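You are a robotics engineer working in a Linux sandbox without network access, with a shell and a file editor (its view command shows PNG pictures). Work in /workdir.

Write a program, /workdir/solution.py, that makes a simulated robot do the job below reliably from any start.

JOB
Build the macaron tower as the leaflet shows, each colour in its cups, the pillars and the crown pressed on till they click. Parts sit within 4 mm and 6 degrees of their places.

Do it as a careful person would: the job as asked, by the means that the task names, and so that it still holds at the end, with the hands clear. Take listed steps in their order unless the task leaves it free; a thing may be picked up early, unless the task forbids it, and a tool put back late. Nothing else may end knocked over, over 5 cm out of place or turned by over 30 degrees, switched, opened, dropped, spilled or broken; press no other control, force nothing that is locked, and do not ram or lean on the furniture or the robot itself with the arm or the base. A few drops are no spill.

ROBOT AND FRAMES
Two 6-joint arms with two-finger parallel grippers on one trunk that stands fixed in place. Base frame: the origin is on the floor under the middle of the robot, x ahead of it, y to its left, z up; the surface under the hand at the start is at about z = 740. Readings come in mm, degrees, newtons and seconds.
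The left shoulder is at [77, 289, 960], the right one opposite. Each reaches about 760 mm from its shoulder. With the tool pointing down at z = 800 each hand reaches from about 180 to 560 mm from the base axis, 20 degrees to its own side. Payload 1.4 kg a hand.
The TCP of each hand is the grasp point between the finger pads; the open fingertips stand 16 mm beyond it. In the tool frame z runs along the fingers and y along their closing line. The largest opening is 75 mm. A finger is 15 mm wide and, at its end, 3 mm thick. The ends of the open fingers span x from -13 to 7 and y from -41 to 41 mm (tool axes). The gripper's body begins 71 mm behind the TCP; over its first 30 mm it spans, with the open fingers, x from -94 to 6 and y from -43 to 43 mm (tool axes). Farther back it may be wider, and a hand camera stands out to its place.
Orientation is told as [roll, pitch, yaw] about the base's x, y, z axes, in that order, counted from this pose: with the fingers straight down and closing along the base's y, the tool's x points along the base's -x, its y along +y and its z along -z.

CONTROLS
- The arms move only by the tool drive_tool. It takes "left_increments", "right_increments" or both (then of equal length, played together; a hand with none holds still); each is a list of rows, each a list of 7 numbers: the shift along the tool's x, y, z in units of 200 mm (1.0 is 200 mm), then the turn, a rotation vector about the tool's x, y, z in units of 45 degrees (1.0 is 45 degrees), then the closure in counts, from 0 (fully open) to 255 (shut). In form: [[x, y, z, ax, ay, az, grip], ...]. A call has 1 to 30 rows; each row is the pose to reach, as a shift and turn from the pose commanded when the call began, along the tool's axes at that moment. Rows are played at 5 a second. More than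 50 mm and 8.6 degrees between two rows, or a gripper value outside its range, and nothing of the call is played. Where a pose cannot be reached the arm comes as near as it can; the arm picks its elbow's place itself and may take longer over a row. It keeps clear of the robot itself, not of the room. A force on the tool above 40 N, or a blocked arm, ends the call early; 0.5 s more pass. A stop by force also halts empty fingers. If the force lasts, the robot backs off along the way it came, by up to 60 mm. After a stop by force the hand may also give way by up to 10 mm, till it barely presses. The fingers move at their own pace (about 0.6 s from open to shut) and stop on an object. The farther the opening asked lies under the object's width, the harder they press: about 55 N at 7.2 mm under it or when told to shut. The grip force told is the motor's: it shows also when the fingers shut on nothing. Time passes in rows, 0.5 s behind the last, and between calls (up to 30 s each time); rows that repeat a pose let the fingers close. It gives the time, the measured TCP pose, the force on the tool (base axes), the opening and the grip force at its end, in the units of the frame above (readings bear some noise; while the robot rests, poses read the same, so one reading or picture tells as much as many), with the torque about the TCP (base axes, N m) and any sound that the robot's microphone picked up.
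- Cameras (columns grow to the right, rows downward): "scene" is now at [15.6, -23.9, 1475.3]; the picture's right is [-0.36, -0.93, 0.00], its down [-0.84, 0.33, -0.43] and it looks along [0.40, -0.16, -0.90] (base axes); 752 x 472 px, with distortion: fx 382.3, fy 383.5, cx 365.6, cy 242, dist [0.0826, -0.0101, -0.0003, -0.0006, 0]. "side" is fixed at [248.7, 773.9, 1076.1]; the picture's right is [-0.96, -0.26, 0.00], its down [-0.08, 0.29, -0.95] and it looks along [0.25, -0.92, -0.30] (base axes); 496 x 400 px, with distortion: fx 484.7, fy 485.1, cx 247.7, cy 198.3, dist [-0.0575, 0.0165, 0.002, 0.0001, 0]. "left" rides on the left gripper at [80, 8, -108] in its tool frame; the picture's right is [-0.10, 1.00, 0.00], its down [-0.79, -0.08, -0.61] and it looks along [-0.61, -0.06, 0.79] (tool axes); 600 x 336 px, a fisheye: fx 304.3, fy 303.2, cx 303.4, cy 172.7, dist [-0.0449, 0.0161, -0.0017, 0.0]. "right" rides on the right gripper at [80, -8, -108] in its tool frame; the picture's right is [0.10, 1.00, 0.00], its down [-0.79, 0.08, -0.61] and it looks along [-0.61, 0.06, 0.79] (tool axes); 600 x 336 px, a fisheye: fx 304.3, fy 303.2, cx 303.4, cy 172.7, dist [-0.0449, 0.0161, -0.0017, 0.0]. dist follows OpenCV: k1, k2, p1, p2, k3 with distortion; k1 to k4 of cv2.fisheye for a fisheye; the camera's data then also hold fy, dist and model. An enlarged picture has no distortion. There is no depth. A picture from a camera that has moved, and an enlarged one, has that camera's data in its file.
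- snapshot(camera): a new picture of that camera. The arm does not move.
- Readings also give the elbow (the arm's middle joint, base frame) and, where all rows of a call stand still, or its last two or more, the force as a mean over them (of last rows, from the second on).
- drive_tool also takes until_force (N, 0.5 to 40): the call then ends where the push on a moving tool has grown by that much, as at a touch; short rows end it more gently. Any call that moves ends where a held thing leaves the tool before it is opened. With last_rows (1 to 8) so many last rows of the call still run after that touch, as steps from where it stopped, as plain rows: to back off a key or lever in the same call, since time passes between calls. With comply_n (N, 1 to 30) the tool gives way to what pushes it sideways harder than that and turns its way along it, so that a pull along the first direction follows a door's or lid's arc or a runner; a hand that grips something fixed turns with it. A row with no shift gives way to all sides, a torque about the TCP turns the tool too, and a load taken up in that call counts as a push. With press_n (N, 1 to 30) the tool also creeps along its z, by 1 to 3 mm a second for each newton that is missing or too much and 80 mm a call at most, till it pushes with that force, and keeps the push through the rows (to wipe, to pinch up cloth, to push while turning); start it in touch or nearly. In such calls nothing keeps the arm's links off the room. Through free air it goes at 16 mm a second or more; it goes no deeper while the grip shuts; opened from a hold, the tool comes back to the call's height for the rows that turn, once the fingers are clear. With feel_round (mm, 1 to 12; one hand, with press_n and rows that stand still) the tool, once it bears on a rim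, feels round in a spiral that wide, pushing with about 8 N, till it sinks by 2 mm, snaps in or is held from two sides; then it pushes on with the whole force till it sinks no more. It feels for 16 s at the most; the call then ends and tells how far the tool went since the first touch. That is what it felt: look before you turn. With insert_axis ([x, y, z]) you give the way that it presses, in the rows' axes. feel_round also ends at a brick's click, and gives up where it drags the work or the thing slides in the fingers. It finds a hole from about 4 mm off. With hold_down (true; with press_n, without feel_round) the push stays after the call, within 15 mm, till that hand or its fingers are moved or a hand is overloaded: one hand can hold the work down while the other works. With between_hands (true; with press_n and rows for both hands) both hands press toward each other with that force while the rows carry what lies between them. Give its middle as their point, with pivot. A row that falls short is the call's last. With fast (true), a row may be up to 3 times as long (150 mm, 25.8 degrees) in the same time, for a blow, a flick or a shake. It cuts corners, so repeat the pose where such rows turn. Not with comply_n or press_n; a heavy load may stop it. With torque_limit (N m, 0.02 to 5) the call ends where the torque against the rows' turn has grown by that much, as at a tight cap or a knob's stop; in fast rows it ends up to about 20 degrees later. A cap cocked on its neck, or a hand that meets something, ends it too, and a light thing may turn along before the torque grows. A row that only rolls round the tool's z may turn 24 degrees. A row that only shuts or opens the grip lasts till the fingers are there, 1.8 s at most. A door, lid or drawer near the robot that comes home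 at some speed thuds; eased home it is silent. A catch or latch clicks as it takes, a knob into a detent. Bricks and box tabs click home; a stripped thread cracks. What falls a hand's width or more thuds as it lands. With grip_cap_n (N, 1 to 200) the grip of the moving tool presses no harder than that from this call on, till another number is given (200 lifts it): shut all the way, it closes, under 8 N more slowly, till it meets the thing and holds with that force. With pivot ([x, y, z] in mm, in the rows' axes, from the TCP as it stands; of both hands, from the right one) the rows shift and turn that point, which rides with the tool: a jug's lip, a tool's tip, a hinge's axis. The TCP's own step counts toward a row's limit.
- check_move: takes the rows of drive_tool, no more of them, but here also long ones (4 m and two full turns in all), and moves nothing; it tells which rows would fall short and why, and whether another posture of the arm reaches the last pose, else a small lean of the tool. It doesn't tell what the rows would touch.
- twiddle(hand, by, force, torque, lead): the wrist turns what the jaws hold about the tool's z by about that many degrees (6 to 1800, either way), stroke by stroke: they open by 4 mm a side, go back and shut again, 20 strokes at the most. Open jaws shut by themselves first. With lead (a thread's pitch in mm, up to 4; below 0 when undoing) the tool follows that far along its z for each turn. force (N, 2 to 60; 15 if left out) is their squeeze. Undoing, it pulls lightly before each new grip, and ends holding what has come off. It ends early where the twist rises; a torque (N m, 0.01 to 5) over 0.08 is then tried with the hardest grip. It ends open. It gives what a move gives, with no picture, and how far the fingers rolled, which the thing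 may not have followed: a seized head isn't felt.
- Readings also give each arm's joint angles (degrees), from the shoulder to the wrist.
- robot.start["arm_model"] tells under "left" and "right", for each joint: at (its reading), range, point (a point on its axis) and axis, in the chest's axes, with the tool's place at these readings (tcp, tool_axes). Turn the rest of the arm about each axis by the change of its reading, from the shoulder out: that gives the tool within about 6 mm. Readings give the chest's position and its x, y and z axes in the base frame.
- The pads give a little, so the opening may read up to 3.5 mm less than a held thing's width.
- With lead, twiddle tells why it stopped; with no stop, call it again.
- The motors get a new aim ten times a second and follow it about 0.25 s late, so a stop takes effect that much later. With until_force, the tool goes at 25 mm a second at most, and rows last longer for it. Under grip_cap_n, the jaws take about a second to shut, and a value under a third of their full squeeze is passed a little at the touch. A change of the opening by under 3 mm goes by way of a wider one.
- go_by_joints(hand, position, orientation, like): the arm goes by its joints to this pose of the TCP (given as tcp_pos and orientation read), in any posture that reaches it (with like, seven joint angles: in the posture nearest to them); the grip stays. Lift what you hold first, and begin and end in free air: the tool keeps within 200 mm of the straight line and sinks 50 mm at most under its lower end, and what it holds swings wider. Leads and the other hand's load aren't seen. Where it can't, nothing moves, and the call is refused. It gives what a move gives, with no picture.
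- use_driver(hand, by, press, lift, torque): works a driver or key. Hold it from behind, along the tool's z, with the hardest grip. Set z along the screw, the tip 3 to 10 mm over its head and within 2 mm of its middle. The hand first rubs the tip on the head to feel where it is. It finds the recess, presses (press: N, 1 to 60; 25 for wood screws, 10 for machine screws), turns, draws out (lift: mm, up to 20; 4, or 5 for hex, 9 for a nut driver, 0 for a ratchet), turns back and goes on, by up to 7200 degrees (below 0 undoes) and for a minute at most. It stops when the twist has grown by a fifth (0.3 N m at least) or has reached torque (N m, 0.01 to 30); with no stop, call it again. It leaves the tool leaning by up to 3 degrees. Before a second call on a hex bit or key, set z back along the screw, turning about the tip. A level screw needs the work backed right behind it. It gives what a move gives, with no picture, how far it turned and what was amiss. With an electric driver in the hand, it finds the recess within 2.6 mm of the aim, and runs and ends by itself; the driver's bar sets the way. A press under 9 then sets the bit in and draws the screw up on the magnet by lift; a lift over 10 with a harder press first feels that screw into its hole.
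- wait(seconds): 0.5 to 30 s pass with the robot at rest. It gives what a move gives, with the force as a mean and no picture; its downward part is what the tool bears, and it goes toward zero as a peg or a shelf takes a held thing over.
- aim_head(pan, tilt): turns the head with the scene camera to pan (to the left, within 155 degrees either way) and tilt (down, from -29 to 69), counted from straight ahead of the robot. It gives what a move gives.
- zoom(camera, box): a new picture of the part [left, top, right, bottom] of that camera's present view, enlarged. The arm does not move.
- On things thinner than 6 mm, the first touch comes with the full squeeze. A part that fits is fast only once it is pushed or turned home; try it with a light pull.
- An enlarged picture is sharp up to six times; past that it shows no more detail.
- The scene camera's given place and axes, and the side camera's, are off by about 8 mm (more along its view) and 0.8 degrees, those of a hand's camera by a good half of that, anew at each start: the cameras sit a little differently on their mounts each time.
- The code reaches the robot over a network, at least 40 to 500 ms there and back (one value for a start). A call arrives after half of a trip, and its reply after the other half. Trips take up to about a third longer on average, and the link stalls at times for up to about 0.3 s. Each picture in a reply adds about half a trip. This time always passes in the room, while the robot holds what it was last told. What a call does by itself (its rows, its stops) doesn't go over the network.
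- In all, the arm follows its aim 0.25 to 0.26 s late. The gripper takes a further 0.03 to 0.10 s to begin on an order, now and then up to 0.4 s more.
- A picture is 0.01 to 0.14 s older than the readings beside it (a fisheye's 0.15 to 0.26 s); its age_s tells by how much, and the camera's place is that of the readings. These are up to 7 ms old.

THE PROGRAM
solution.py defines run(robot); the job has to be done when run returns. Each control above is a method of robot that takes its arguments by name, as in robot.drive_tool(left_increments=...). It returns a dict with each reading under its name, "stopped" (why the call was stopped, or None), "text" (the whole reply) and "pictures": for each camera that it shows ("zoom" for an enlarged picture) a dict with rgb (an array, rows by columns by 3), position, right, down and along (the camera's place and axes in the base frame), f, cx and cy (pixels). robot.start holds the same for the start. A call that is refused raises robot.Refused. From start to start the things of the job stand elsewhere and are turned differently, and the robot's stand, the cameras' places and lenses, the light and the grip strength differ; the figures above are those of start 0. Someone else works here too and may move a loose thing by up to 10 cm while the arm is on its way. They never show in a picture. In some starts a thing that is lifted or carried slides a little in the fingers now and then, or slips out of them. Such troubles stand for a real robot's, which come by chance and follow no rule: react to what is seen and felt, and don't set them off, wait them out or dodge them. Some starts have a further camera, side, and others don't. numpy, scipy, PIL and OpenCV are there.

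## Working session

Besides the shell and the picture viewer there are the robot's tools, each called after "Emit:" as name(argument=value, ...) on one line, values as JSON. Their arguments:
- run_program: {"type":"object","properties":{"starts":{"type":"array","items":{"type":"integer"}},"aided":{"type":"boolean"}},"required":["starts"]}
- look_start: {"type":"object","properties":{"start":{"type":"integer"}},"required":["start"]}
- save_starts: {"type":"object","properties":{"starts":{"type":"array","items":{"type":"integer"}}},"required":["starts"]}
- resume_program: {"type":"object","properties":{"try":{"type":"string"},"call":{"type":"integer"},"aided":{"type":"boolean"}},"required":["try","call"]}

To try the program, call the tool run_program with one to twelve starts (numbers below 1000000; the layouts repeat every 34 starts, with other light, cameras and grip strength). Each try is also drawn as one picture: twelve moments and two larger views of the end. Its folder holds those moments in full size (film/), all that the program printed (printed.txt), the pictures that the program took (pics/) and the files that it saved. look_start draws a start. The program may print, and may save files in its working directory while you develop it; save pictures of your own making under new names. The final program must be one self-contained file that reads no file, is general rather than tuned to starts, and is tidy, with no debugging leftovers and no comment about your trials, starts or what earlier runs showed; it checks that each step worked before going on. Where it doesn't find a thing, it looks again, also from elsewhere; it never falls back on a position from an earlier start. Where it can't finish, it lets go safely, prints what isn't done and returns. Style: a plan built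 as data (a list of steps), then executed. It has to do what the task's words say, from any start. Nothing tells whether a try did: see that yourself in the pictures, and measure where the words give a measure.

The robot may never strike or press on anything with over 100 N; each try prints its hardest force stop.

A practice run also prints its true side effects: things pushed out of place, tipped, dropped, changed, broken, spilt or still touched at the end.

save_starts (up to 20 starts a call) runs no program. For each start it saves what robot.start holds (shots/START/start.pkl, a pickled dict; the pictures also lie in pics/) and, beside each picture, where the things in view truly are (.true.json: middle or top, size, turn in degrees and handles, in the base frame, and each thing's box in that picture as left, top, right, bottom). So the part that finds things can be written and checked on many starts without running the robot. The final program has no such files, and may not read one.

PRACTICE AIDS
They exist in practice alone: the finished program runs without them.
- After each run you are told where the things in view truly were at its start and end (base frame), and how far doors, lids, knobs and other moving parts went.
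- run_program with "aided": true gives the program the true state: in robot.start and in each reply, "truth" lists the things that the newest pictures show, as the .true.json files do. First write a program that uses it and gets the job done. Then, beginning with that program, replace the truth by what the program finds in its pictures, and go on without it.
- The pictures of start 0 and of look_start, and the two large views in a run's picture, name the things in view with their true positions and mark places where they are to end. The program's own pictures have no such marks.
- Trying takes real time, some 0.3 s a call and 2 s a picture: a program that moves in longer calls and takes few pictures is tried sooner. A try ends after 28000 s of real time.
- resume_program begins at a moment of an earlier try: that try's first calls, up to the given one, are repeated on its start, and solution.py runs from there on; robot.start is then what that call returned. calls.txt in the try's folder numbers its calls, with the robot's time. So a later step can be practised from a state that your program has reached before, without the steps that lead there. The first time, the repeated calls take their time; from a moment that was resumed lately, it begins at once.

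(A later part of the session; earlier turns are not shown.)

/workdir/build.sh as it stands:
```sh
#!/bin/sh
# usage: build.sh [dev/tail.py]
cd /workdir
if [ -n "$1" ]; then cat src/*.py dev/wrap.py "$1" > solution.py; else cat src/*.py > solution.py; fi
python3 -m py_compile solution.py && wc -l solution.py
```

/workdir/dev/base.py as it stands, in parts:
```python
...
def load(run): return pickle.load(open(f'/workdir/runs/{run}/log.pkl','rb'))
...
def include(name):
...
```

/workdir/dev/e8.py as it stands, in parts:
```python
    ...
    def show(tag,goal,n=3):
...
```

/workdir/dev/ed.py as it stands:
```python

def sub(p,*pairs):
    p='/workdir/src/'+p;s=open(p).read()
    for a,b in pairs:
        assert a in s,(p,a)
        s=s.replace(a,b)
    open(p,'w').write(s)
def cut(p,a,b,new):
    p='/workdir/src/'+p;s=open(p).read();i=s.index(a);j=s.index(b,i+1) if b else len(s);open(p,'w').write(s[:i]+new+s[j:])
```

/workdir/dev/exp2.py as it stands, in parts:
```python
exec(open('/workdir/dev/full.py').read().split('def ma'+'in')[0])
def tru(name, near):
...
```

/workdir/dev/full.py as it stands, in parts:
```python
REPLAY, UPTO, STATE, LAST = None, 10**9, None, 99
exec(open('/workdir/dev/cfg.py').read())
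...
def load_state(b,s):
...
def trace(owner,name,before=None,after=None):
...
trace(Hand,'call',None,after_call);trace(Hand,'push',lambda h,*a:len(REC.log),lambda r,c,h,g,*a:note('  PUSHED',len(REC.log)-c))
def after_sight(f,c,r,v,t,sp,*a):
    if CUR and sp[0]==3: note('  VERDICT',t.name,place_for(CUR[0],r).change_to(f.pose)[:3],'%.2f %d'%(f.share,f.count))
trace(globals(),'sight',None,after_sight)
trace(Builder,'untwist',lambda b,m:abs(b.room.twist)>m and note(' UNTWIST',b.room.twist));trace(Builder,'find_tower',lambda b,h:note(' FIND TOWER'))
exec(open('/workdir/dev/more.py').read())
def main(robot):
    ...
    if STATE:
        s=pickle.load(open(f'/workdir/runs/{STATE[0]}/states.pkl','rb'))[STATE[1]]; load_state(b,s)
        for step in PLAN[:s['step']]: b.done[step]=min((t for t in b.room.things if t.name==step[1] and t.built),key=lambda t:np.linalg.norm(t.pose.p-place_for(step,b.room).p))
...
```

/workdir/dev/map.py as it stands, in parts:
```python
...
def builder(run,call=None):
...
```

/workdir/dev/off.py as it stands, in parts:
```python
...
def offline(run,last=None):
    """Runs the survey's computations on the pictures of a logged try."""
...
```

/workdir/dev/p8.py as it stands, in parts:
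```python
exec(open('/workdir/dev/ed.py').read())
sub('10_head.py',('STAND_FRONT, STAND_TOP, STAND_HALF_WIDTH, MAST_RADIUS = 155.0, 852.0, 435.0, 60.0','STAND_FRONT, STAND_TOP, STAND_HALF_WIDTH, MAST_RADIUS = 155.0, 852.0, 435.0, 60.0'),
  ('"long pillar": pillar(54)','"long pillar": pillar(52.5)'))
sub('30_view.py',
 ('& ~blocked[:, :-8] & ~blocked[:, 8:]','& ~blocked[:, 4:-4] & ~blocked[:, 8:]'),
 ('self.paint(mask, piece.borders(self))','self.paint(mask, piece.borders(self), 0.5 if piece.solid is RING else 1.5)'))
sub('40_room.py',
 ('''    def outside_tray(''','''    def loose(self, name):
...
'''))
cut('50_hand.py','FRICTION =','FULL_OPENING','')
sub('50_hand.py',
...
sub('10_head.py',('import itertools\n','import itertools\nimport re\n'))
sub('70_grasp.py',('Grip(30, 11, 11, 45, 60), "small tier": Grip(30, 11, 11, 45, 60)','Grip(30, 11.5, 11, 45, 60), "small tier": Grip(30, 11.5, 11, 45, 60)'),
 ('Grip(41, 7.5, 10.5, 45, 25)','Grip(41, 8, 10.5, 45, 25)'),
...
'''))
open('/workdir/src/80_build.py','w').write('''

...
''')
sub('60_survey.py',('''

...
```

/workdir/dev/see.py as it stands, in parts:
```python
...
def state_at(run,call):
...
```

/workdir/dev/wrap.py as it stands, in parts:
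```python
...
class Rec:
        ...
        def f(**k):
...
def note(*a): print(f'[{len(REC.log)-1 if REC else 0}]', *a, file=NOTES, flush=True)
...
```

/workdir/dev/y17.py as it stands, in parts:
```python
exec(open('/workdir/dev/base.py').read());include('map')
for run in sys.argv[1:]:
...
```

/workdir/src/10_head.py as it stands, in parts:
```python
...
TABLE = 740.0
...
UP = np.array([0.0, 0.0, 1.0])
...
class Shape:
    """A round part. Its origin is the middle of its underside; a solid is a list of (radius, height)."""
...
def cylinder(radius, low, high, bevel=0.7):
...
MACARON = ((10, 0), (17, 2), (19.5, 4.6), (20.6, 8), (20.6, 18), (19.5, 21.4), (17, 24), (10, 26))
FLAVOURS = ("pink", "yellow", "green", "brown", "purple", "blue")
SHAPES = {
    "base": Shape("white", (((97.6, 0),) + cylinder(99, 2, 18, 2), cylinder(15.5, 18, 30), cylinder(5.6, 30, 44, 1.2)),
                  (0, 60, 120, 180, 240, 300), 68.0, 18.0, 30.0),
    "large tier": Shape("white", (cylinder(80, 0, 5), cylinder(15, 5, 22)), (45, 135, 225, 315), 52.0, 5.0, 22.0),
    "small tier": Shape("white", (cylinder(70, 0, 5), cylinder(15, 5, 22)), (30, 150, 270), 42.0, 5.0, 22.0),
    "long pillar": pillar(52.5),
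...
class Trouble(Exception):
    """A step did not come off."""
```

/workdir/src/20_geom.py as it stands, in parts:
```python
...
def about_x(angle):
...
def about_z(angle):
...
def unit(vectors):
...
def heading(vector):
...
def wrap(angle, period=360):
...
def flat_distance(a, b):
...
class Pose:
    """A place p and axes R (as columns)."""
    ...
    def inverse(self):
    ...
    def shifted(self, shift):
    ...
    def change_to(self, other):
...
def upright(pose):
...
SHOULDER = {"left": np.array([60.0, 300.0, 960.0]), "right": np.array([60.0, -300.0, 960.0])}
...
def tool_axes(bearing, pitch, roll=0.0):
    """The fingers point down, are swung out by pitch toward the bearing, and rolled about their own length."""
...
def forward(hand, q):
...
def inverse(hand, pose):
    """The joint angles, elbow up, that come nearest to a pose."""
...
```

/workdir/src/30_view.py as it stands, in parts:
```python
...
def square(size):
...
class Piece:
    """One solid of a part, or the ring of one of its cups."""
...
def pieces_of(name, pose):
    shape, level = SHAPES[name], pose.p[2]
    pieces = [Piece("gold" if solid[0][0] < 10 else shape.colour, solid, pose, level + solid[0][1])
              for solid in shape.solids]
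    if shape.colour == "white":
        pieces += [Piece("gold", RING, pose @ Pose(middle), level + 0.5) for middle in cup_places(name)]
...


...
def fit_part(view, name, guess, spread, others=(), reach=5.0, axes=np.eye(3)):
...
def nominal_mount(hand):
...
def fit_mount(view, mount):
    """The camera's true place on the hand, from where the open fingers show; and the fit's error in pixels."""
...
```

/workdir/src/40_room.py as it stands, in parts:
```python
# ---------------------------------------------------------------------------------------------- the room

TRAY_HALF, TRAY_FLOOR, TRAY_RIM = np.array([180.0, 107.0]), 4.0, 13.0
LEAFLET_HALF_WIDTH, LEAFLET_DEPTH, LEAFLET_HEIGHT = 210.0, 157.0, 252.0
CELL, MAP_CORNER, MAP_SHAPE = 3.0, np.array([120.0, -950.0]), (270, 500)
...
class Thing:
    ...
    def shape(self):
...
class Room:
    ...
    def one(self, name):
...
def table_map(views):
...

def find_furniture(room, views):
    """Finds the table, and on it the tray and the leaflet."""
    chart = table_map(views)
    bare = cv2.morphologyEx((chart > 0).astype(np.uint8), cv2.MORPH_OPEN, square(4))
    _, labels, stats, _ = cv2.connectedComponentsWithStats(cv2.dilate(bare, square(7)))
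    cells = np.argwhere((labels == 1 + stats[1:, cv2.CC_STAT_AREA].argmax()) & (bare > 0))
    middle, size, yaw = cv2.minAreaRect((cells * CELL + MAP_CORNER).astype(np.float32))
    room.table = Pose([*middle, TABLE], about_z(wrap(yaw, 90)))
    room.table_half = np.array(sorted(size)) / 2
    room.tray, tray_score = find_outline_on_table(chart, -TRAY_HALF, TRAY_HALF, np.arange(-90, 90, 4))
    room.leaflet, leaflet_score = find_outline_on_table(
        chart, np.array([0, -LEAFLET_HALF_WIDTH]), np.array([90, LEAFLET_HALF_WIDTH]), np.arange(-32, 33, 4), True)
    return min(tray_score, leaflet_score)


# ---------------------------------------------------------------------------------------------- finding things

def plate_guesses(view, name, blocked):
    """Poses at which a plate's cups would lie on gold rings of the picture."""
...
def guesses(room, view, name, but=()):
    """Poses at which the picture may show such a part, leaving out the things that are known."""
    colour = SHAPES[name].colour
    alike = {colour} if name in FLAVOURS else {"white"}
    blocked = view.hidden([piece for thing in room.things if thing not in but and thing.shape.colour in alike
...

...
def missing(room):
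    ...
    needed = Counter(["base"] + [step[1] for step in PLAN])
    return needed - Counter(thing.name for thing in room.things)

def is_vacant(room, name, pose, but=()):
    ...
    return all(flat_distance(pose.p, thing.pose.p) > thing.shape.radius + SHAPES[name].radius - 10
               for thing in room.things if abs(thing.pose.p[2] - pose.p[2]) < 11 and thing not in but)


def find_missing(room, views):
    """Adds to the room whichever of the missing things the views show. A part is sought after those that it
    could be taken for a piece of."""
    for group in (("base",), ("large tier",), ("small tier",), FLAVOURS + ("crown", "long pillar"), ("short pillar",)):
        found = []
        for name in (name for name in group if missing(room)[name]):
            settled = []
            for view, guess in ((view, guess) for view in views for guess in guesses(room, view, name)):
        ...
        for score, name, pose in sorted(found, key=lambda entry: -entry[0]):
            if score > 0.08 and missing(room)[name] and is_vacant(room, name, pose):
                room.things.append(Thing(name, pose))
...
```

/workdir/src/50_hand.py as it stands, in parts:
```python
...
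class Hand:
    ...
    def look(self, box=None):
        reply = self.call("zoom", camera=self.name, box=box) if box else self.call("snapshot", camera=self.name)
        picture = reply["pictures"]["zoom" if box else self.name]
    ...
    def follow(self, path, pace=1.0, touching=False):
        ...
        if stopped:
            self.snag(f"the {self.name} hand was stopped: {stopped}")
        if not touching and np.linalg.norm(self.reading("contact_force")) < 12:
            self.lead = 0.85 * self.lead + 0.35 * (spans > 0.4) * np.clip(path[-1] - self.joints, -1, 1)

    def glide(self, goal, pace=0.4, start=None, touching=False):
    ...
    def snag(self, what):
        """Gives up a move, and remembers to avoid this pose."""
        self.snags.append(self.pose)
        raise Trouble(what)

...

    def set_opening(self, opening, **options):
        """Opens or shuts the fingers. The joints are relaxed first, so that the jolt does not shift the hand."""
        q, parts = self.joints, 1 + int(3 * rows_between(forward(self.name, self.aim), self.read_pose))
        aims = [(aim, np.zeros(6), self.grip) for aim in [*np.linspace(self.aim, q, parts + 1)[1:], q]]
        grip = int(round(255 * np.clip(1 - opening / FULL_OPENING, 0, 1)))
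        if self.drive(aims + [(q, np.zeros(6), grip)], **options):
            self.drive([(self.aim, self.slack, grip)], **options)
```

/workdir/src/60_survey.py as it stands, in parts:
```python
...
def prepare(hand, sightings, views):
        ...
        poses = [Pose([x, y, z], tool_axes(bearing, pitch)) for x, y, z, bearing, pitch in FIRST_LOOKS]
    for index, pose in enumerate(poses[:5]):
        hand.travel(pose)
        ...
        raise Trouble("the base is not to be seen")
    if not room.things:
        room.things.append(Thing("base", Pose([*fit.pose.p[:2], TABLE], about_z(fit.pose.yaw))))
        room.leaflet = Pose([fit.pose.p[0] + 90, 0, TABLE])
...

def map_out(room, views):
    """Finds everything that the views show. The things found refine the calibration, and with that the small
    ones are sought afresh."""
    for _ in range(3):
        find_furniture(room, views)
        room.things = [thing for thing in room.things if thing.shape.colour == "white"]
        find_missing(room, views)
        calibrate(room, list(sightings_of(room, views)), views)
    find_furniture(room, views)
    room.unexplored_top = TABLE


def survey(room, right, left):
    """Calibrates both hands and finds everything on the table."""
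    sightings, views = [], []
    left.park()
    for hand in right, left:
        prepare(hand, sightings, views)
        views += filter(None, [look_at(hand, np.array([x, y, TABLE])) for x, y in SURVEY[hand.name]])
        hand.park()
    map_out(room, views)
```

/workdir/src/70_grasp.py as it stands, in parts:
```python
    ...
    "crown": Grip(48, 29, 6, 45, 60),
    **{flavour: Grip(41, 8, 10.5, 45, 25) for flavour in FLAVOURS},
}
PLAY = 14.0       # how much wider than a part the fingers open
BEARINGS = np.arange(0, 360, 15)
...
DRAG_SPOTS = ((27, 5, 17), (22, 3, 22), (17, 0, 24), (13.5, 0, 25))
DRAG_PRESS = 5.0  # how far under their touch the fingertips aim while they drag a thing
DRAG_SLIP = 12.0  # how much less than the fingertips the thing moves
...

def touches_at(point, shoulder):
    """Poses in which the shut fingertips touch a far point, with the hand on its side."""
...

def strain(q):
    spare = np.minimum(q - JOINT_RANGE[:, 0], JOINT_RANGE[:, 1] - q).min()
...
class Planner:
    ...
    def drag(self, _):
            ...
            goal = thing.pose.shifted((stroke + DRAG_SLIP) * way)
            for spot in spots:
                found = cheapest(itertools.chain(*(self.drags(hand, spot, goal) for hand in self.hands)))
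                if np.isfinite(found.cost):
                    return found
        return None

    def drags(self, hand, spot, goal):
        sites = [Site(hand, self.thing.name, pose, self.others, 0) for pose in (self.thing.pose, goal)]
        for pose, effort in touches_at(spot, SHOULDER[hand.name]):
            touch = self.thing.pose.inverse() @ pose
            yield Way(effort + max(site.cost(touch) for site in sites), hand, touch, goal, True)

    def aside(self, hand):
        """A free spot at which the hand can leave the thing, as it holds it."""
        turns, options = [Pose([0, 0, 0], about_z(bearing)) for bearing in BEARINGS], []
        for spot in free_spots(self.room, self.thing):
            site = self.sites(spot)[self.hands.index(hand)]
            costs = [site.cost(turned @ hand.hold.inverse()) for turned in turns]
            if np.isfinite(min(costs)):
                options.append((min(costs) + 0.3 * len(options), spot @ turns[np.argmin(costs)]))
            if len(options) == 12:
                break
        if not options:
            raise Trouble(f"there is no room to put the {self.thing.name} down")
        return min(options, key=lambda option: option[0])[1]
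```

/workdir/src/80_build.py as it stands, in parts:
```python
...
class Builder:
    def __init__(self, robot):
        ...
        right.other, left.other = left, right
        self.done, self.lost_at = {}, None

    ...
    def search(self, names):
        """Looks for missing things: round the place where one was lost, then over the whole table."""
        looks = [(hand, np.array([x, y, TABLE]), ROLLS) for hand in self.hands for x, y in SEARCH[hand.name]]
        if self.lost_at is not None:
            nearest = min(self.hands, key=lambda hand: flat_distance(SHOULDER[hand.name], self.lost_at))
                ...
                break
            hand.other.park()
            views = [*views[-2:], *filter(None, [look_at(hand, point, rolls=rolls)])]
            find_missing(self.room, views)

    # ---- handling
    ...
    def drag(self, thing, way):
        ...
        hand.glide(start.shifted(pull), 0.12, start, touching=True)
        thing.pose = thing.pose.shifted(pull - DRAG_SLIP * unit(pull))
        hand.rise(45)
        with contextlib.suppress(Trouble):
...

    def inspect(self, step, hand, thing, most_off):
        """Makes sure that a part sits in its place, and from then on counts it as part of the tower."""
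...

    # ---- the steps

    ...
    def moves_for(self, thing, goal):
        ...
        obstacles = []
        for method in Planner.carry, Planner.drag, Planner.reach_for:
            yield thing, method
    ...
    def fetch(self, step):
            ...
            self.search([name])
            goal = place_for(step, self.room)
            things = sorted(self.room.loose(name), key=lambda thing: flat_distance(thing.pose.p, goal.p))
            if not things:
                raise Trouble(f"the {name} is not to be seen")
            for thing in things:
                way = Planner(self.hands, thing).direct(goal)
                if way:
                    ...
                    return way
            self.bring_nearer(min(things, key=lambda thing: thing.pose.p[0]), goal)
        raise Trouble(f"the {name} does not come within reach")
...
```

```bash
cd /workdir/dev; cat > x.py <<'E'
from ed import *
sub('10_head.py',('''"purple", "blue")
SHAPES''','''"purple", "blue")
ON_EDGE = {f"{flavour} on edge": flavour for flavour in FLAVOURS}      # as a macaron may land when it has slipped
SHAPES'''),
('''for flavour in FLAVOURS},
}''','''for flavour in FLAVOURS},
    **{name: Shape(flavour, (cylinder(22, 0, 41),)) for name, flavour in ON_EDGE.items()},
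}'''))
sub('30_view.py',('''    shape, level = SHAPES[name], pose.p[2]
''','''    shape, level = SHAPES[name], pose.p[2]
    if name in ON_EDGE:
        return [Piece(shape.colour, MACARON, pose @ Pose([0, 13, 20.6], about_x(90)), level)]
'''))
sub('40_room.py',('''    colour = SHAPES[name].colour
    alike =''','''    if name in ON_EDGE:
        return [Pose(guess.p, about_z(yaw)) for guess in guesses(room, view, ON_EDGE[name], but)
                for yaw in range(0, 180, 30)]
    colour = SHAPES[name].colour
    alike ='''),
("Counter(thing.name for thing in room.things)","Counter(ON_EDGE.get(thing.name, thing.name) for thing in room.things)"),
('''               for thing in room.things if abs(thing.pose.p[2] - pose.p[2]) < 11 and thing not in but)''',
'''               for thing in room.things if abs(thing.pose.p[2] - pose.p[2]) < 11 and thing not in but
               and not (thing.host and thing.shape.cups))'''),
("def find_missing(room, views):","def find_missing(room, views, fallen=()):"),
('''    for group in (("base",), ("large tier",), ("small tier",), FLAVOURS + ("crown", "long pillar"), ("short pillar",)):
        found = []
        for name in (name for name in group if missing(room)[name]):
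''','''    def is_missing(name):
        return missing(room)[ON_EDGE.get(name, name)]

    for group in (["base"], ["large tier"], ["small tier"], [*FLAVOURS, *fallen, "crown", "long pillar"], ["short pillar"]):
        found = []
        for name in filter(is_missing, group):
'''),
("if score > 0.08 and missing(room)[name] and","if score > 0.08 and is_missing(name) and"))
sub('50_hand.py',('''            self.snag(f"the {self.name} hand was stopped: {stopped}")
''','''            self.snag(f"the {self.name} hand was stopped: {stopped}")
        if not touching and np.linalg.norm(poses[-1].p - self.read_pose.p) > 22:
            self.snag(f"something holds the {self.name} hand back")
'''),
('''        """Gives up a move, and remembers to avoid this pose."""
        self.snags.append(self.pose)
''','''        """Gives up a move, stops pushing, and remembers to avoid this pose."""
        self.snags.append(self.pose)
        self.drive(self.relaxing())
'''),
('''    def set_opening(self, opening, **options):
        """Opens or shuts the fingers. The joints are relaxed first, so that the jolt does not shift the hand."""
        q, parts = self.joints, 1 + int(3 * rows_between(forward(self.name, self.aim), self.read_pose))
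        aims = [(aim, np.zeros(6), self.grip) for aim in [*np.linspace(self.aim, q, parts + 1)[1:], q]]
''','''    def relaxing(self):
        """Commands that bring the aim back to where the arm is."""
        q, parts = self.joints, 1 + int(3 * rows_between(forward(self.name, self.aim), self.read_pose))
        return [(aim, np.zeros(6), self.grip) for aim in [*np.linspace(self.aim, q, parts + 1)[1:], q]]

    def set_opening(self, opening, **options):
        """Opens or shuts the fingers. The joints are relaxed first, so that the jolt does not shift the hand."""
'''),
("self.drive(aims + [(q, np.zeros(6), grip)], **options)","self.drive(self.relaxing() + [(self.joints, np.zeros(6), grip)], **options)"))
sub('70_grasp.py',("**{flavour: Grip(41, 8, 10.5, 45, 25) for flavour in FLAVOURS},","**{name: Grip(41, 8, 10.5, 45, 25) for name in (*FLAVOURS, *ON_EDGE)},"))
cut('70_grasp.py','def touches_at(point, shoulder):','def strain(q):','')
sub('70_grasp.py',('''DRAG_PRESS = 5.0 ''','''# How the hand leans, is rolled and swings aside when its shut fingertips touch a far thing, or a near one.
FAR_TOUCHES = list(itertools.product((42, 50, 57, 63, 68), (90, -90, 110, -110, 70, -70), (0, 12, -12)))
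NEAR_TOUCHES = list(itertools.product((0, 15, -15, 30), (0, 45, -45, 90, -90), (0, 25, -25)))
DRAG_PRESS = 5.0 '''))
cut('70_grasp.py','''            for spot in spots:
                found =''','    def aside(self, hand):','''            for spot in spots:
                found = self.stroke(spot, goal, FAR_TOUCHES)
                if found:
                    return found
        return None

    def topple(self, _):
        """A way to push over a macaron that stands on its edge, if possible toward the side with more room."""
        pose = self.thing.pose
        ways = np.outer([1, -1], pose.R[:, 1])
        for way in ways[np.argsort(-margins(self.room, pose.p + 25 * ways, self.others))]:
            found = self.stroke(pose.p - 33 * way + 34 * UP, pose.shifted(40 * way), NEAR_TOUCHES + FAR_TOUCHES, [self.thing])
            if found:
                return found
        return None

    def stroke(self, spot, goal, touches, beside=()):
        """The best way to set the shut fingertips on a spot, beside some things, and to move them to a goal."""
        ways = []
        for hand in self.hands:
            start = Site(hand, self.thing.name, self.thing.pose, [*self.others, *beside], 0)
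            end = Site(hand, self.thing.name, goal, self.others, 0)
            for lean, roll, swing in touches:
                axes = tool_axes(heading(spot - SHOULDER[hand.name]) + swing, lean, roll)
                touch = self.thing.pose.inverse() @ Pose(spot + 2 * UP - axes @ FINGERTIP[:2].mean(0), axes)
                cost = abs(abs(roll) - 90) / 5 + max(start.cost(touch), end.cost(touch))
                ways.append(np.isfinite(cost) and Way(cost, hand, touch, goal, True))
        return cheapest(ways)

''')
sub('80_build.py',("self.done, self.lost_at = {}, None","self.done, self.lost_at, self.rolls = {}, None, ROLLS"),
('''        """Looks for missing things: round the place where one was lost, then over the whole table."""
        looks = [(hand, np.array([x, y, TABLE]), ROLLS) for hand in self.hands for x, y in SEARCH[hand.name]]
''','''        """Looks for missing things: round the place where one was lost, then over the whole table. After a search
        in vain, the next one is made from other sides."""
        looks = [(hand, np.array([x, y, TABLE]), self.rolls) for hand in self.hands for x, y in SEARCH[hand.name]]
'''),
('''                break
            hand.other.park()
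''','''                return
            hand.other.park()
'''),
('''            find_missing(self.room, views)
''','''            find_missing(self.room, views, ON_EDGE)
        self.rolls = np.roll(self.rolls, -1)
'''),
("        thing.pose = thing.pose.shifted(pull - DRAG_SLIP * unit(pull))\n","        thing.name, thing.pose = ON_EDGE.get(thing.name, thing.name), thing.pose.shifted(pull - DRAG_SLIP * unit(pull))\n"),
("        for method in Planner.carry, Planner.drag, Planner.reach_for:","        for method in [Planner.topple] if thing.name in ON_EDGE else [Planner.carry, Planner.drag, Planner.reach_for]:"),
('''            goal = place_for(step, self.room)
            things = sorted(self.room.loose(name), key=lambda thing: flat_distance(thing.pose.p, goal.p))
            if not things:
                raise Trouble(f"the {name} is not to be seen")
            for thing in things:
''','''            if missing(self.room)[name]:
                raise Trouble(f"the {name} is not to be seen")
            goal = place_for(step, self.room)
            fallen = [thing for thing in self.room.things if thing.name in ON_EDGE]
            things = sorted(self.room.loose(name), key=lambda thing: flat_distance(thing.pose.p, goal.p))
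            for thing in [] if fallen else things:
'''),
("min(things, key=lambda thing: thing.pose.p[0])","min(fallen or things, key=lambda thing: thing.pose.p[0])"))
cut('80_build.py','    def inspect(self','    # ---- the steps','''    def sight_in_cup(self, hand, thing, place):
        """Finds a macaron where it was let go, or in the middle of its cup. Tells whether it showed."""
        view, others = hand.look(CLOSE_BOX), self.room.around(place.p, [thing])
        fit = max((fit_part(view, thing.name, guess, [3, 3, 0.3, 0.5, 0.5, 0.1], others)
                   for guess in (Pose([*thing.pose.p[:2], place.p[2]]), place)), key=lambda fit: fit.share * fit.good)
        if fit.good:
            thing.pose = upright(fit.pose)
        return fit.good

    def inspect(self, step, hand, thing, most_off):
        """Makes sure that a part sits in its place, and from then on counts it as part of the tower."""
        host, is_macaron = self.room.one(step[2]), step[0] == "fill"
        if not is_macaron:
            thing.pose, thing.host = place_for(step, self.room), host
        for view in self.views_of(hand, thing, hand.pose):
            if sight_tower(self.room, view):
                place = place_for(step, self.room)
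                if not is_macaron and sight(self.room, view, thing, [3, 3, 3, 0.5, 0.5, 1], 4.0).good:
                    return
                if is_macaron and self.sight_in_cup(hand, thing, place):
                    if flat_distance(thing.pose.p, place.p) > most_off:
                        raise Trouble(f"the {thing.name} macaron sits askew")
                    thing.host = host
                    return
        self.lose(thing)
        raise Trouble(f"the {thing.name} is not to be seen in its place")

''')
E
python3 x.py; cd ..; ./build.sh dev/full.py; cat > dev/y18.py <<'E'
exec(open('/workdir/dev/base.py').read());include('see')
def replay(run,calls,drop=None):
    b,v,e=state_at(run,calls[0]);views=[];print(run,dict(missing(b.room)))
    for c in calls:
        b2,v2,e=state_at(run,c);v2.hand.room=b.room;views=[*views[-2:],v2];t=time.time();n=len(b.room.things)
        find_missing(b.room,views,ON_EDGE);print(c,'%.1fs'%(time.time()-t),[(t.name,t.pose.p,round(t.pose.yaw)) for t in b.room.things[n:]])
        if not missing(b.room): break
    return b
b=replay('033_start23',[81,83,86,89,91,93,95,97,99])
t=b.room.things[-1]
if t.name in ON_EDGE:
    w=Planner(b.hands,t).topple(None);print(w.cost,w.hand.name,w.goal.p,(t.pose@w.grasp).p,(t.pose@w.grasp).R[:,2])
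    for c in(110,112,114):
        _,v,_=state_at('033_start23',c);f=sight(b.room,v,t,[6,6,2,1,1,6],6);print(c,f.pose.p,f.pose.yaw,f.share,f.count,filled(v,t.name,f.pose,[]))
L=load('033_start29');replay('033_start29',[c for c in range(548,577) if L[c]['c']=='snapshot'])
E
python3 dev/y18.py
```

```text
2196 solution.py
033_start23 {'yellow': 1}
81 0.0s []
83 0.1s [('yellow on edge', array([ 580.11, -161.05,  740.  ]), 10)]
1.7826964041822093 right [ 573.34 -121.63  740.  ] [ 582.1  -196.6   791.45] [ 0.25  0.05 -0.97]
110 [ 581.85 -161.46  740.8 ] 6.900287302995895 0.9027777777777778 65 0.8005358737719559
112 [ 582.26 -162.23  740.39] 7.7175628782022345 0.9166666666666666 66 0.8218298555377207
114 [ 580.83 -163.55  739.9 ] 5.869711489141578 0.9444444444444444 68 0.85612968591692
033_start29 {'purple': 1}
549 0.1s [('purple', array([ 527.04, -146.61,  889.29]), 1)]
```

```bash
cd /workdir; cat > dev/y19.py <<'E'
exec(open('/workdir/dev/base.py').read());include('map')
for run in sys.argv[1:]:
    S=pickle.load(open(f'/workdir/runs/{run}/states.pkl','rb'));b,s=builder(run,0);L=load(run);views=[]
    for c in range(1,min(S)):
        if L[c]['c']=='snapshot':
            _,v,_=state_at(run,c);h=[h for h in b.hands if h.name==v.hand.name][0];v.hand=h;v.place();views.append(v)
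    ch=table_map(views);r=b.room
    print(run,'%.2f %.2f'%(find_outline_on_table(ch,-TRAY_HALF,TRAY_HALF,[r.tray.yaw])[1],find_outline_on_table(ch,np.array([0,-LEAFLET_HALF_WIDTH]),np.array([90,LEAFLET_HALF_WIDTH]),[r.leaflet.yaw],True)[1]),end=' | ');_L.clear()
E
python3 dev/y19.py $(ls runs | grep '^03[13]_')
python3 - <<'E'
s=open('/workdir/dev/full.py').read()
s=s.replace("s=pickle.load(open(f'/workdir/runs/{STATE[0]}/states.pkl','rb'))[STATE[1]]; load_state(b,s)","S=pickle.load(open(f'/workdir/runs/{STATE[0]}/states.pkl','rb')); s=S.get(STATE[1]) or dict(pickle.load(open(f'/workdir/runs/{STATE[0]}/views.pkl','rb'))[STATE[1]],step=S[max(c for c in S if c<=STATE[1])]['step']); load_state(b,s); b.lost_at=LOST")
s=s.replace("REPLAY, UPTO, STATE, LAST = None, 10**9, None, 99","REPLAY, UPTO, STATE, LAST, LOST = None, 10**9, None, 99, None")
s=s.replace("""def after_sight(f,c,r,v,t,sp,*a):
    if CUR and sp[0]==3: note('  VERDICT',t.name,place_for(CUR[0],r).change_to(f.pose)[:3],'%.2f %d'%(f.share,f.count))
""","""def after_sight(f,c,r,v,t,sp,*a):
    if CUR and sp[0]==3: note('  VERDICT',t.name,place_for(CUR[0],r).change_to(f.pose)[:3],'%.2f %d'%(f.share,f.count))
trace(Builder,'sight_in_cup',None,lambda ok,c,b,h,t,p:note('  VERDICT',t.name,p.change_to(t.pose)[:3],ok))
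trace(Hand,'follow',None,lambda r,c,h,path,pace=1,touching=False:(not touching and np.linalg.norm(forward(h.name,path[-1]).p-h.read_pose.p)>10) and note('  SHORT',h.read_pose.p-forward(h.name,path[-1]).p))
""")
open('/workdir/dev/full.py','w').write(s)
E
echo "STATE=('033_start23',81,1);LOST=np.array([449.,-198,740])" > dev/cfg.py; ./build.sh dev/full.py
```

```text
031_start10 0.68 0.80 | 031_start13 0.74 0.78 | 031_start14 0.52 0.73 | 031_start15 0.68 0.79 | 031_start17 0.79 0.76 | 031_start23 0.79 0.79 | 031_start29 0.72 0.76 | 031_start4 0.73 0.81 | 031_start5 0.75 0.76 | 031_start7 0.73 0.76 | 031_start8 0.78 0.75 | 031_start9 0.76 0.76 | 033_start10 0.68 0.79 | 033_start14 0.52 0.74 | 033_start17 0.80 0.78 | 033_start18 0.76 0.80 | 033_start19 0.64 0.77 | 033_start20 0.75 0.79 | 033_start22 0.79 0.80 | 033_start23 0.80 0.77 | 033_start25 0.73 0.77 | 033_start26 0.28 0.34 | 033_start29 0.68 0.74 | 033_start5 0.75 0.79 | 2198 solution.py
```

Emit:
resume_program(try="033_start23", call=81, aided=true)

```text
start 23: the program ran to its end; ended at 233 s after 27 calls; force stops 0; side effects: none; picture: runs/034_start23/film.png
truly, at the start (base frame, mm): tower base middle [375.0, -214.0, 762.0], turned 172.0 degrees; large tier middle [401.0, -583.0, 751.0], turned -91.0 degrees; small tier middle [587.0, -649.0, 751.0], turned -173.0 degrees; pink display macaron middle [547.0, -131.0, 753.0], turned -134.0 degrees; yellow display macaron middle [484.0, 134.0, 757.0], turned -169.0 degrees; pink display macaron middle [593.0, 211.0, 753.0], turned 48.0 degrees; yellow display macaron middle [355.0, 60.0, 757.0], turned -153.0 degrees; pink display macaron middle [734.0, -33.0, 753.0], turned -38.0 degrees; yellow display macaron middle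 [734.0, 116.0, 753.0], turned -123.0 degrees; green display macaron middle [634.0, 63.0, 757.0], turned 16.0 degrees; brown display macaron middle [550.0, 124.0, 757.0], turned -18.0 degrees; green display macaron middle [634.0, 133.0, 757.0], turned -95.0 degrees; brown display macaron middle [310.0, 202.0, 753.0], turned 14.0 degrees; purple display macaron middle [400.0, 200.0, 753.0], turned -96.0 degrees; purple display macaron middle [503.0, -38.0, 757.0], turned -33.0 degrees; purple display macaron middle [534.0, -237.0, 753.0], turned -14.0 degrees
truly, at the end (base frame, mm): tower base middle [375.0, -214.0, 762.0], turned 172.0 degrees; large tier middle [401.0, -583.0, 751.0], turned -91.0 degrees; small tier middle [587.0, -649.0, 751.0], turned -173.0 degrees; pink display macaron middle [400.0, -277.0, 771.0], turned 113.0 degrees; yellow display macaron middle [443.0, -223.0, 771.0], turned 170.0 degrees; pink display macaron middle [593.0, 211.0, 753.0], turned 48.0 degrees; yellow display macaron middle [578.0, -156.0, 760.0], turned -172.0 degrees; pink display macaron middle [734.0, -33.0, 753.0], turned -38.0 degrees; yellow display macaron middle [734.0, 116.0, 753.0], turned -123.0 degrees; green display macaron middle [634.0, 63.0, 757.0], turned 16.0 degrees; brown display macaron middle [550.0, 124.0, 757.0], turned -18.0 degrees; green display macaron middle [634.0, 133.0, 757.0], turned -95.0 degrees; brown display macaron middle [310.0, 202.0, 753.0], turned 14.0 degrees; purple display macaron middle [400.0, 200.0, 753.0], turned -96.0 degrees; purple display macaron middle [503.0, -38.0, 757.0], turned -33.0 degrees; purple display macaron middle [534.0, -237.0, 753.0], turned -14.0 degrees
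calls 28 wall 69 in robot 68
```

```bash
cd /workdir; echo "STATE=('033_start23',81);LAST=2;LOST=np.array([449.,-198,740])" > dev/cfg.py; ./build.sh dev/full.py
```

```text
2198 solution.py
```

Emit:
resume_program(try="033_start23", call=81, aided=true)

```text
start 23: the program ran to its end; ended at 318 s after 71 calls; force stops 0; side effects: none; picture: runs/035_start23/film.png
truly, at the start (base frame, mm): tower base middle [375.0, -214.0, 762.0], turned 172.0 degrees; large tier middle [401.0, -583.0, 751.0], turned -91.0 degrees; small tier middle [587.0, -649.0, 751.0], turned -173.0 degrees; pink display macaron middle [547.0, -131.0, 753.0], turned -134.0 degrees; yellow display macaron middle [484.0, 134.0, 757.0], turned -169.0 degrees; pink display macaron middle [593.0, 211.0, 753.0], turned 48.0 degrees; yellow display macaron middle [355.0, 60.0, 757.0], turned -153.0 degrees; pink display macaron middle [734.0, -33.0, 753.0], turned -38.0 degrees; yellow display macaron middle [734.0, 116.0, 753.0], turned -123.0 degrees; green display macaron middle [634.0, 63.0, 757.0], turned 16.0 degrees; brown display macaron middle [550.0, 124.0, 757.0], turned -18.0 degrees; green display macaron middle [634.0, 133.0, 757.0], turned -95.0 degrees; brown display macaron middle [310.0, 202.0, 753.0], turned 14.0 degrees; purple display macaron middle [400.0, 200.0, 753.0], turned -96.0 degrees; purple display macaron middle [503.0, -38.0, 757.0], turned -33.0 degrees; purple display macaron middle [534.0, -237.0, 753.0], turned -14.0 degrees
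truly, at the end (base frame, mm): tower base middle [375.0, -214.0, 762.0], turned 172.0 degrees; large tier middle [401.0, -583.0, 751.0], turned -91.0 degrees; small tier middle [587.0, -649.0, 751.0], turned -173.0 degrees; pink display macaron middle [400.0, -277.0, 771.0], turned 113.0 degrees; yellow display macaron middle [484.0, 134.0, 757.0], turned -169.0 degrees; pink display macaron middle [593.0, 211.0, 753.0], turned 48.0 degrees; yellow display macaron middle [442.0, -223.0, 771.0], turned 120.0 degrees; pink display macaron middle [734.0, -33.0, 753.0], turned -38.0 degrees; yellow display macaron middle [734.0, 116.0, 753.0], turned -123.0 degrees; green display macaron middle [634.0, 63.0, 757.0], turned 16.0 degrees; brown display macaron middle [550.0, 124.0, 757.0], turned -18.0 degrees; green display macaron middle [634.0, 133.0, 757.0], turned -95.0 degrees; brown display macaron middle [310.0, 202.0, 753.0], turned 14.0 degrees; purple display macaron middle [400.0, 200.0, 753.0], turned -96.0 degrees; purple display macaron middle [503.0, -38.0, 757.0], turned -33.0 degrees; purple display macaron middle [534.0, -237.0, 753.0], turned -14.0 degrees
EXC StopIteration('missing {}')
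calls 72 wall 183 in robot 176
```

```bash
cd /workdir; head -40 runs/035_start23/notes.txt | cut -c1-170
```

```text
[0] STEP 1 ('fill', 'yellow', 'base', 60) t 184.1
[0]  SEARCH ['yellow']
[4]  DRAG yellow on edge [ 581.3 -161.9  740. ] right lean 15 cost 1.8 -> [ 575.2 -122.4  740. ]
[5]   jaw 0 [-0.7  0.9  0.8]
[8]   located yellow on edge [-0.8 -1.7 -0.4 -2.8]
[10]   settled 0 [-2.3 -0.4 -0.9]
[11]   touch [-1.7 -0.3 -1.2 -0.1  0.4 -0.1] F [0.3 1.  0.5]
[12]   touch [ 0.4  0.3 -0.4  0.2  0.2  0.2] F [-2.1 -2.   0.9]
[19]   !! TROUBLE in locate : the yellow is not where it was
[19]   dragged to [ 576.2 -135.9  739.6]
[19]  SEARCH ['yellow']
[23]  DRAG yellow on edge [ 578.2 -138.3  740. ] right lean 15 cost 1.9 -> [572.6 -98.7 740. ]
[24]   jaw 0 [-0.3  1.2 -0.1]
[27]   located yellow on edge [-0.9 -2.9 -0.5 -2. ]
[29]   settled 0 [-1.3 -0.5 -1.2]
[30]   touch [-1.3 -0.7 -4.   0.   0.2  0. ] F [ 0.2  0.7 -0.3]
[31]   touch [-0.8  0.6 -1.7  0.   0.1  0.1] F [-3.3 -0.2  0.3]
[33]   MOVED yellow [ 573.4 -113.5  739.5] [571.1 -91.  743.9]
[33]   located yellow [-2.5 22.6  5.3 -6.4]
[33]   dragged to [570.9 -90.9 744.8]
[33]  take yellow [570.9 -90.9 744.8] right lean 20 cost 5.3 -> [ 444.1 -229.2  763.5]
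[34]   jaw 55.0 [-0.4  0.4  0.3]
[37]   located yellow [ 0.8  0.8  1.8 -0. ]
[38]   settled 0 [-1.1  0.9 -0. ]
[39]   touch [-0.3 -1.2 -2.  -0.2  0.1 -0.1] F [0.  0.4 1.1]
[40]   jaw 0 [0.8 1.6 2.8]
[41]   held w 40.0 off [-0.2 -0.4 -0.8]
[44]   load [ 0.2  0.3 -1.5 -0.  -1.9  0. ]
[44]   tower base [ 0.1  0.2 -0.2 -0. ] z0 5.4 twist 0.0 
[46]   settled 1 [-0.9  0.8 -1.2]
[47]   touch [-1.   0.1 -0.6 -0.1  0.1  0.1] F [-1.2  0.5  1.6]
[49]   jaw 55.0 [-0.3  1.5  0.6]
[51]   tower base [-0.6  1.3  0.3  0.2] z0 5.6 twist 0.0 
[52]   VERDICT yellow [2.2 1.2 0.1] True
[52]   !! TROUBLE in attempt : the yellow macaron sits askew
[52]  take yellow [ 445.8 -226.3  763.8] right lean 0 cost 0.8 -> [ 443.7 -227.4  763.6]
[53]   tower base [-0.2 -0.  -0.1 -0. ] z0 5.5 twist 0.0 
[53]   located yellow [-0.  -0.2  0.  -0.1]
[56]   settled 1 [-0.1  0.5 -0.3]
[57]   touch [-0.9  0.2  0.2  0.   0.  -0.1] F [-0.1  0.3  2.2]
```

```bash
cd /workdir/dev; cat > x.py <<'E'
from ed import *
sub('70_grasp.py',('''        """A way to push over a macaron that stands on its edge, if possible toward the side with more room."""''','''        """A rising stroke that tips over a macaron on its edge, if possible toward the side with more room."""'''),
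('''            found = self.stroke(pose.p - 33 * way + 34 * UP, pose.shifted(40 * way), NEAR_TOUCHES + FAR_TOUCHES, [self.thing])
''','''            spot, goal = pose.p - 30 * way + 17 * UP, pose.shifted(38 * way + 28 * UP)
            found = self.stroke(spot, goal, NEAR_TOUCHES + FAR_TOUCHES, [self.thing])
'''))
sub('80_build.py',("        thing.name, thing.pose = ON_EDGE.get(thing.name, thing.name), thing.pose.shifted(pull - DRAG_SLIP * unit(pull))\n",
"        thing.name = ON_EDGE.get(thing.name, thing.name)\n        thing.pose = thing.pose.shifted((pull - DRAG_SLIP * unit(pull)) * [1, 1, 0])\n"))
E
python3 x.py; cd ..; cat dev/cfg.py; ./build.sh dev/full.py
```

```text
STATE=('033_start23',81);LAST=2;LOST=np.array([449.,-198,740])
2200 solution.py
```

Emit:
resume_program(try="033_start23", call=81, aided=true)

```text
start 23: the program ran to its end; ended at 250 s after 34 calls; force stops 0; side effects: none; picture: runs/036_start23/film.png
truly, at the start (base frame, mm): tower base middle [375.0, -214.0, 762.0], turned 172.0 degrees; large tier middle [401.0, -583.0, 751.0], turned -91.0 degrees; small tier middle [587.0, -649.0, 751.0], turned -173.0 degrees; pink display macaron middle [547.0, -131.0, 753.0], turned -134.0 degrees; yellow display macaron middle [484.0, 134.0, 757.0], turned -169.0 degrees; pink display macaron middle [593.0, 211.0, 753.0], turned 48.0 degrees; yellow display macaron middle [355.0, 60.0, 757.0], turned -153.0 degrees; pink display macaron middle [734.0, -33.0, 753.0], turned -38.0 degrees; yellow display macaron middle [734.0, 116.0, 753.0], turned -123.0 degrees; green display macaron middle [634.0, 63.0, 757.0], turned 16.0 degrees; brown display macaron middle [550.0, 124.0, 757.0], turned -18.0 degrees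; green display macaron middle [634.0, 133.0, 757.0], turned -95.0 degrees; brown display macaron middle [310.0, 202.0, 753.0], turned 14.0 degrees; purple display macaron middle [400.0, 200.0, 753.0], turned -96.0 degrees; purple display macaron middle [503.0, -38.0, 757.0], turned -33.0 degrees; purple display macaron middle [534.0, -237.0, 753.0], turned -14.0 degrees
truly, at the end (base frame, mm): tower base middle [375.0, -214.0, 762.0], turned 172.0 degrees; large tier middle [401.0, -583.0, 751.0], turned -91.0 degrees; small tier middle [587.0, -649.0, 751.0], turned -173.0 degrees; pink display macaron middle [400.0, -277.0, 771.0], turned 113.0 degrees; yellow display macaron middle [484.0, 134.0, 757.0], turned -169.0 degrees; pink display macaron middle [593.0, 211.0, 753.0], turned 48.0 degrees; yellow display macaron middle [442.0, -223.0, 771.0], turned -177.0 degrees; pink display macaron middle [734.0, -33.0, 753.0], turned -38.0 degrees; yellow display macaron middle [734.0, 116.0, 753.0], turned -123.0 degrees; green display macaron middle [634.0, 63.0, 757.0], turned 16.0 degrees; brown display macaron middle [550.0, 124.0, 757.0], turned -18.0 degrees; green display macaron middle [634.0, 133.0, 757.0], turned -95.0 degrees; brown display macaron middle [310.0, 202.0, 753.0], turned 14.0 degrees; purple display macaron middle [400.0, 200.0, 753.0], turned -96.0 degrees; purple display macaron middle [503.0, -38.0, 757.0], turned -33.0 degrees; purple display macaron middle [534.0, -237.0, 753.0], turned -14.0 degrees
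EXC StopIteration('missing {}')
calls 35 wall 107 in robot 105
```

```bash
cd /workdir; d=$(ls -d runs/*_start23 | tail -1); echo $d; head -24 $d/notes.txt | cut -c1-170
```

```text
runs/036_start23
[0] STEP 1 ('fill', 'yellow', 'base', 60) t 184.1
[0]  SEARCH ['yellow']
[4]  DRAG yellow on edge [ 581.3 -161.8  740. ] right lean 15 cost 6.3 -> [ 575.  -124.4  768. ]
[5]   jaw 0 [0.3 1.2 0.8]
[8]   located yellow on edge [-0.6 -0.9  0.4 -3.3]
[10]   settled 0 [-2.7  0.7 -1.5]
[11]   touch [-1.6 -0.7 -1.8 -0.2  0.4  0. ] F [-1.4 -0.5  0.5]
[12]   touch [ 2.3  1.3  0.8  0.2 -0.4 -0.2] F [ 2.6  0.9 -1. ]
[14]   MOVED yellow [ 576.  -134.8  740.4] [ 572.8 -112.5  741.8]
[14]   located yellow [-3.3 22.4  1.9 -6.3]
[14]   dragged to [ 572.7 -112.4  742.3]
[14]  take yellow [ 572.7 -112.4  742.3] right lean 20 cost 4.5 -> [ 444.1 -229.2  763.5]
[15]   jaw 55.0 [-0.3 -0.2  0.9]
[17]   located yellow [0.4 0.4 0.6 0.4]
[18]   settled 0 [-1.5  0.9 -1. ]
[19]   touch [-2.5 -1.1 -2.5  0.   0.5  0.2] F [1.9 0.5 0.9]
[21]   settled 1 [-0.   0.3 -0.6]
[22]   touch [-1.2 -1.  -2.6 -0.2  0.5 -0.1] F [-1.3 -0.6  1.2]
[23]   jaw 0 [-1.   1.4  1.3]
[24]   held w 39.8 off [2.6 0.  1.3]
[27]   load [-0.4 -0.1  0.  -0.1  0.8  0.1]
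[27]   tower base [ 0.   0.8 -0.3  0. ] z0 5.3 twist 0.0 
[28]   settled 0 [-0.4  0.3 -1. ]
[29]   touch [-0.3  0.1  0.9  0.1  0.1  0. ] F [0.5 0.8 0.9]
```

```bash
cd /workdir/dev; : > cfg.py; cat > x.py <<'E'
from ed import *
cut('40_room.py','def find_furniture(room, views):','# ------','''def find_furniture(room, views):
    """Finds the table, and on it the tray and the leaflet. Tells whether the views showed them."""
    chart = table_map(views)
    tray, tray_score = find_outline_on_table(chart, -TRAY_HALF, TRAY_HALF, np.arange(-90, 90, 4))
    leaflet, leaflet_score = find_outline_on_table(
        chart, np.array([0, -LEAFLET_HALF_WIDTH]), np.array([90, LEAFLET_HALF_WIDTH]), np.arange(-32, 33, 4), True)
    if tray_score < 0.3 or leaflet_score < 0.45:
        return False
    bare = cv2.morphologyEx((chart > 0).astype(np.uint8), cv2.MORPH_OPEN, square(4))
    _, labels, stats, _ = cv2.connectedComponentsWithStats(cv2.dilate(bare, square(7)))
    cells = np.argwhere((labels == 1 + stats[1:, cv2.CC_STAT_AREA].argmax()) & (bare > 0))
    middle, size, yaw = cv2.minAreaRect((cells * CELL + MAP_CORNER).astype(np.float32))
    room.table, room.table_half = Pose([*middle, TABLE], about_z(wrap(yaw, 90))), np.array(sorted(size)) / 2
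    room.tray, room.leaflet = tray, leaflet
    return True


''')
cut('60_survey.py','''    for index, pose in enumerate(poses[:5]):''','''    if not room.things:
        room.things.append''','''    for pose in poses[:6]:
        hand.travel(pose)
        hand.mount, error = fit_mount(hand.look(FINGER_BOX), nominal_mount(hand.name))
        view = hand.look()
        hand.cast = colour_cast(view)
        fit = error < 2 and sight_base(view)
        if fit:
            views.append(view)
            break
    else:
        raise Trouble(f"the {hand.name} camera does not show both its fingers and the base")
''')
cut('60_survey.py','def map_out(room, views):',None,'''def map_out(room, views):
    """Finds everything that the views show. The things found refine the calibration, and with that the small
    ones are sought afresh. Tells whether the furniture was found."""
    for _ in range(3):
        find_furniture(room, views)
        room.things = [thing for thing in room.things if thing.shape.colour == "white"]
        find_missing(room, views)
        calibrate(room, list(sightings_of(room, views)), views)
    return find_furniture(room, views)


def overview(hand, places):
    views = [look_at(hand, np.array([x, y, TABLE])) for x, y in places[hand.name]]
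    hand.park()
    return list(filter(None, views))


def survey(room, right, left):
    """Calibrates both hands and finds everything on the table."""
    sightings, views = [], []
    left.park()
    for hand in right, left:
        prepare(hand, sightings, views)
        views += overview(hand, SURVEY)
    if not (map_out(room, views) or map_out(room, views + overview(right, SEARCH) + overview(left, SEARCH))):
        raise Trouble("the tray and the leaflet are not to be made out")
    room.unexplored_top = TABLE


''')
E
python3 x.py; cd ..; sed -i 's/^FIRST_LOOKS = .*/FIRST_LOOKS = ((250, -230, 1010, 0, 0), (300, -330, 1030, -10, 15), (230, -100, 1020, -20, 5),\n               (270, -280, 1070, 0, 5), (280, -160, 1060, 15, 15))/' src/60_survey.py; ./build.sh dev/full.py; cat > dev/y20.py <<'E'
exec(open('/workdir/dev/base.py').read());include('map')
f0=find_outline_on_table
def find_outline_on_table(*a):
    r=f0(*a);print('%.2f'%r[1],end=' ');return r
for run in sys.argv[1:]:
    print(run,end=' ');room,H,*_=offline(run,min(45,min(pickle.load(open(f'/workdir/runs/{run}/states.pkl','rb')))));print(dict(missing(room)),flush=True)
E
(python3 dev/y20.py 033_start14 031_start14 033_start19 033_start10 033_start26 > /tmp/a &  python3 dev/y20.py 033_start29 031_start15 033_start5 033_start23 031_start9; wait; cat /tmp/a)
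```

```text
2206 solution.py
033_start29 0.62 0.65 0.71 0.76 0.68 0.76 0.68 0.76 {}
031_start15 0.38 0.69 0.67 0.78 0.67 0.78 0.68 0.78 {}
033_start5 0.49 0.61 0.77 0.79 0.76 0.79 0.75 0.79 {}
033_start23 0.33 0.49 0.78 0.78 0.79 0.77 0.80 0.78 {}
031_start9 0.54 0.70 0.75 0.79 0.75 0.78 0.75 0.76 {}
033_start14 0.49 0.63 0.50 0.73 0.51 0.75 0.51 0.75 {}
031_start14 0.52 0.59 0.51 0.73 0.51 0.72 0.52 0.73 {}
033_start19 0.35 0.62 0.62 0.75 0.62 0.77 0.63 0.77 {}
033_start10 0.50 0.64 0.68 0.79 0.69 0.79 0.69 0.79 {}
033_start26 0.42 0.70 0.70 0.76 0.72 0.76 0.72 0.77 {}
```

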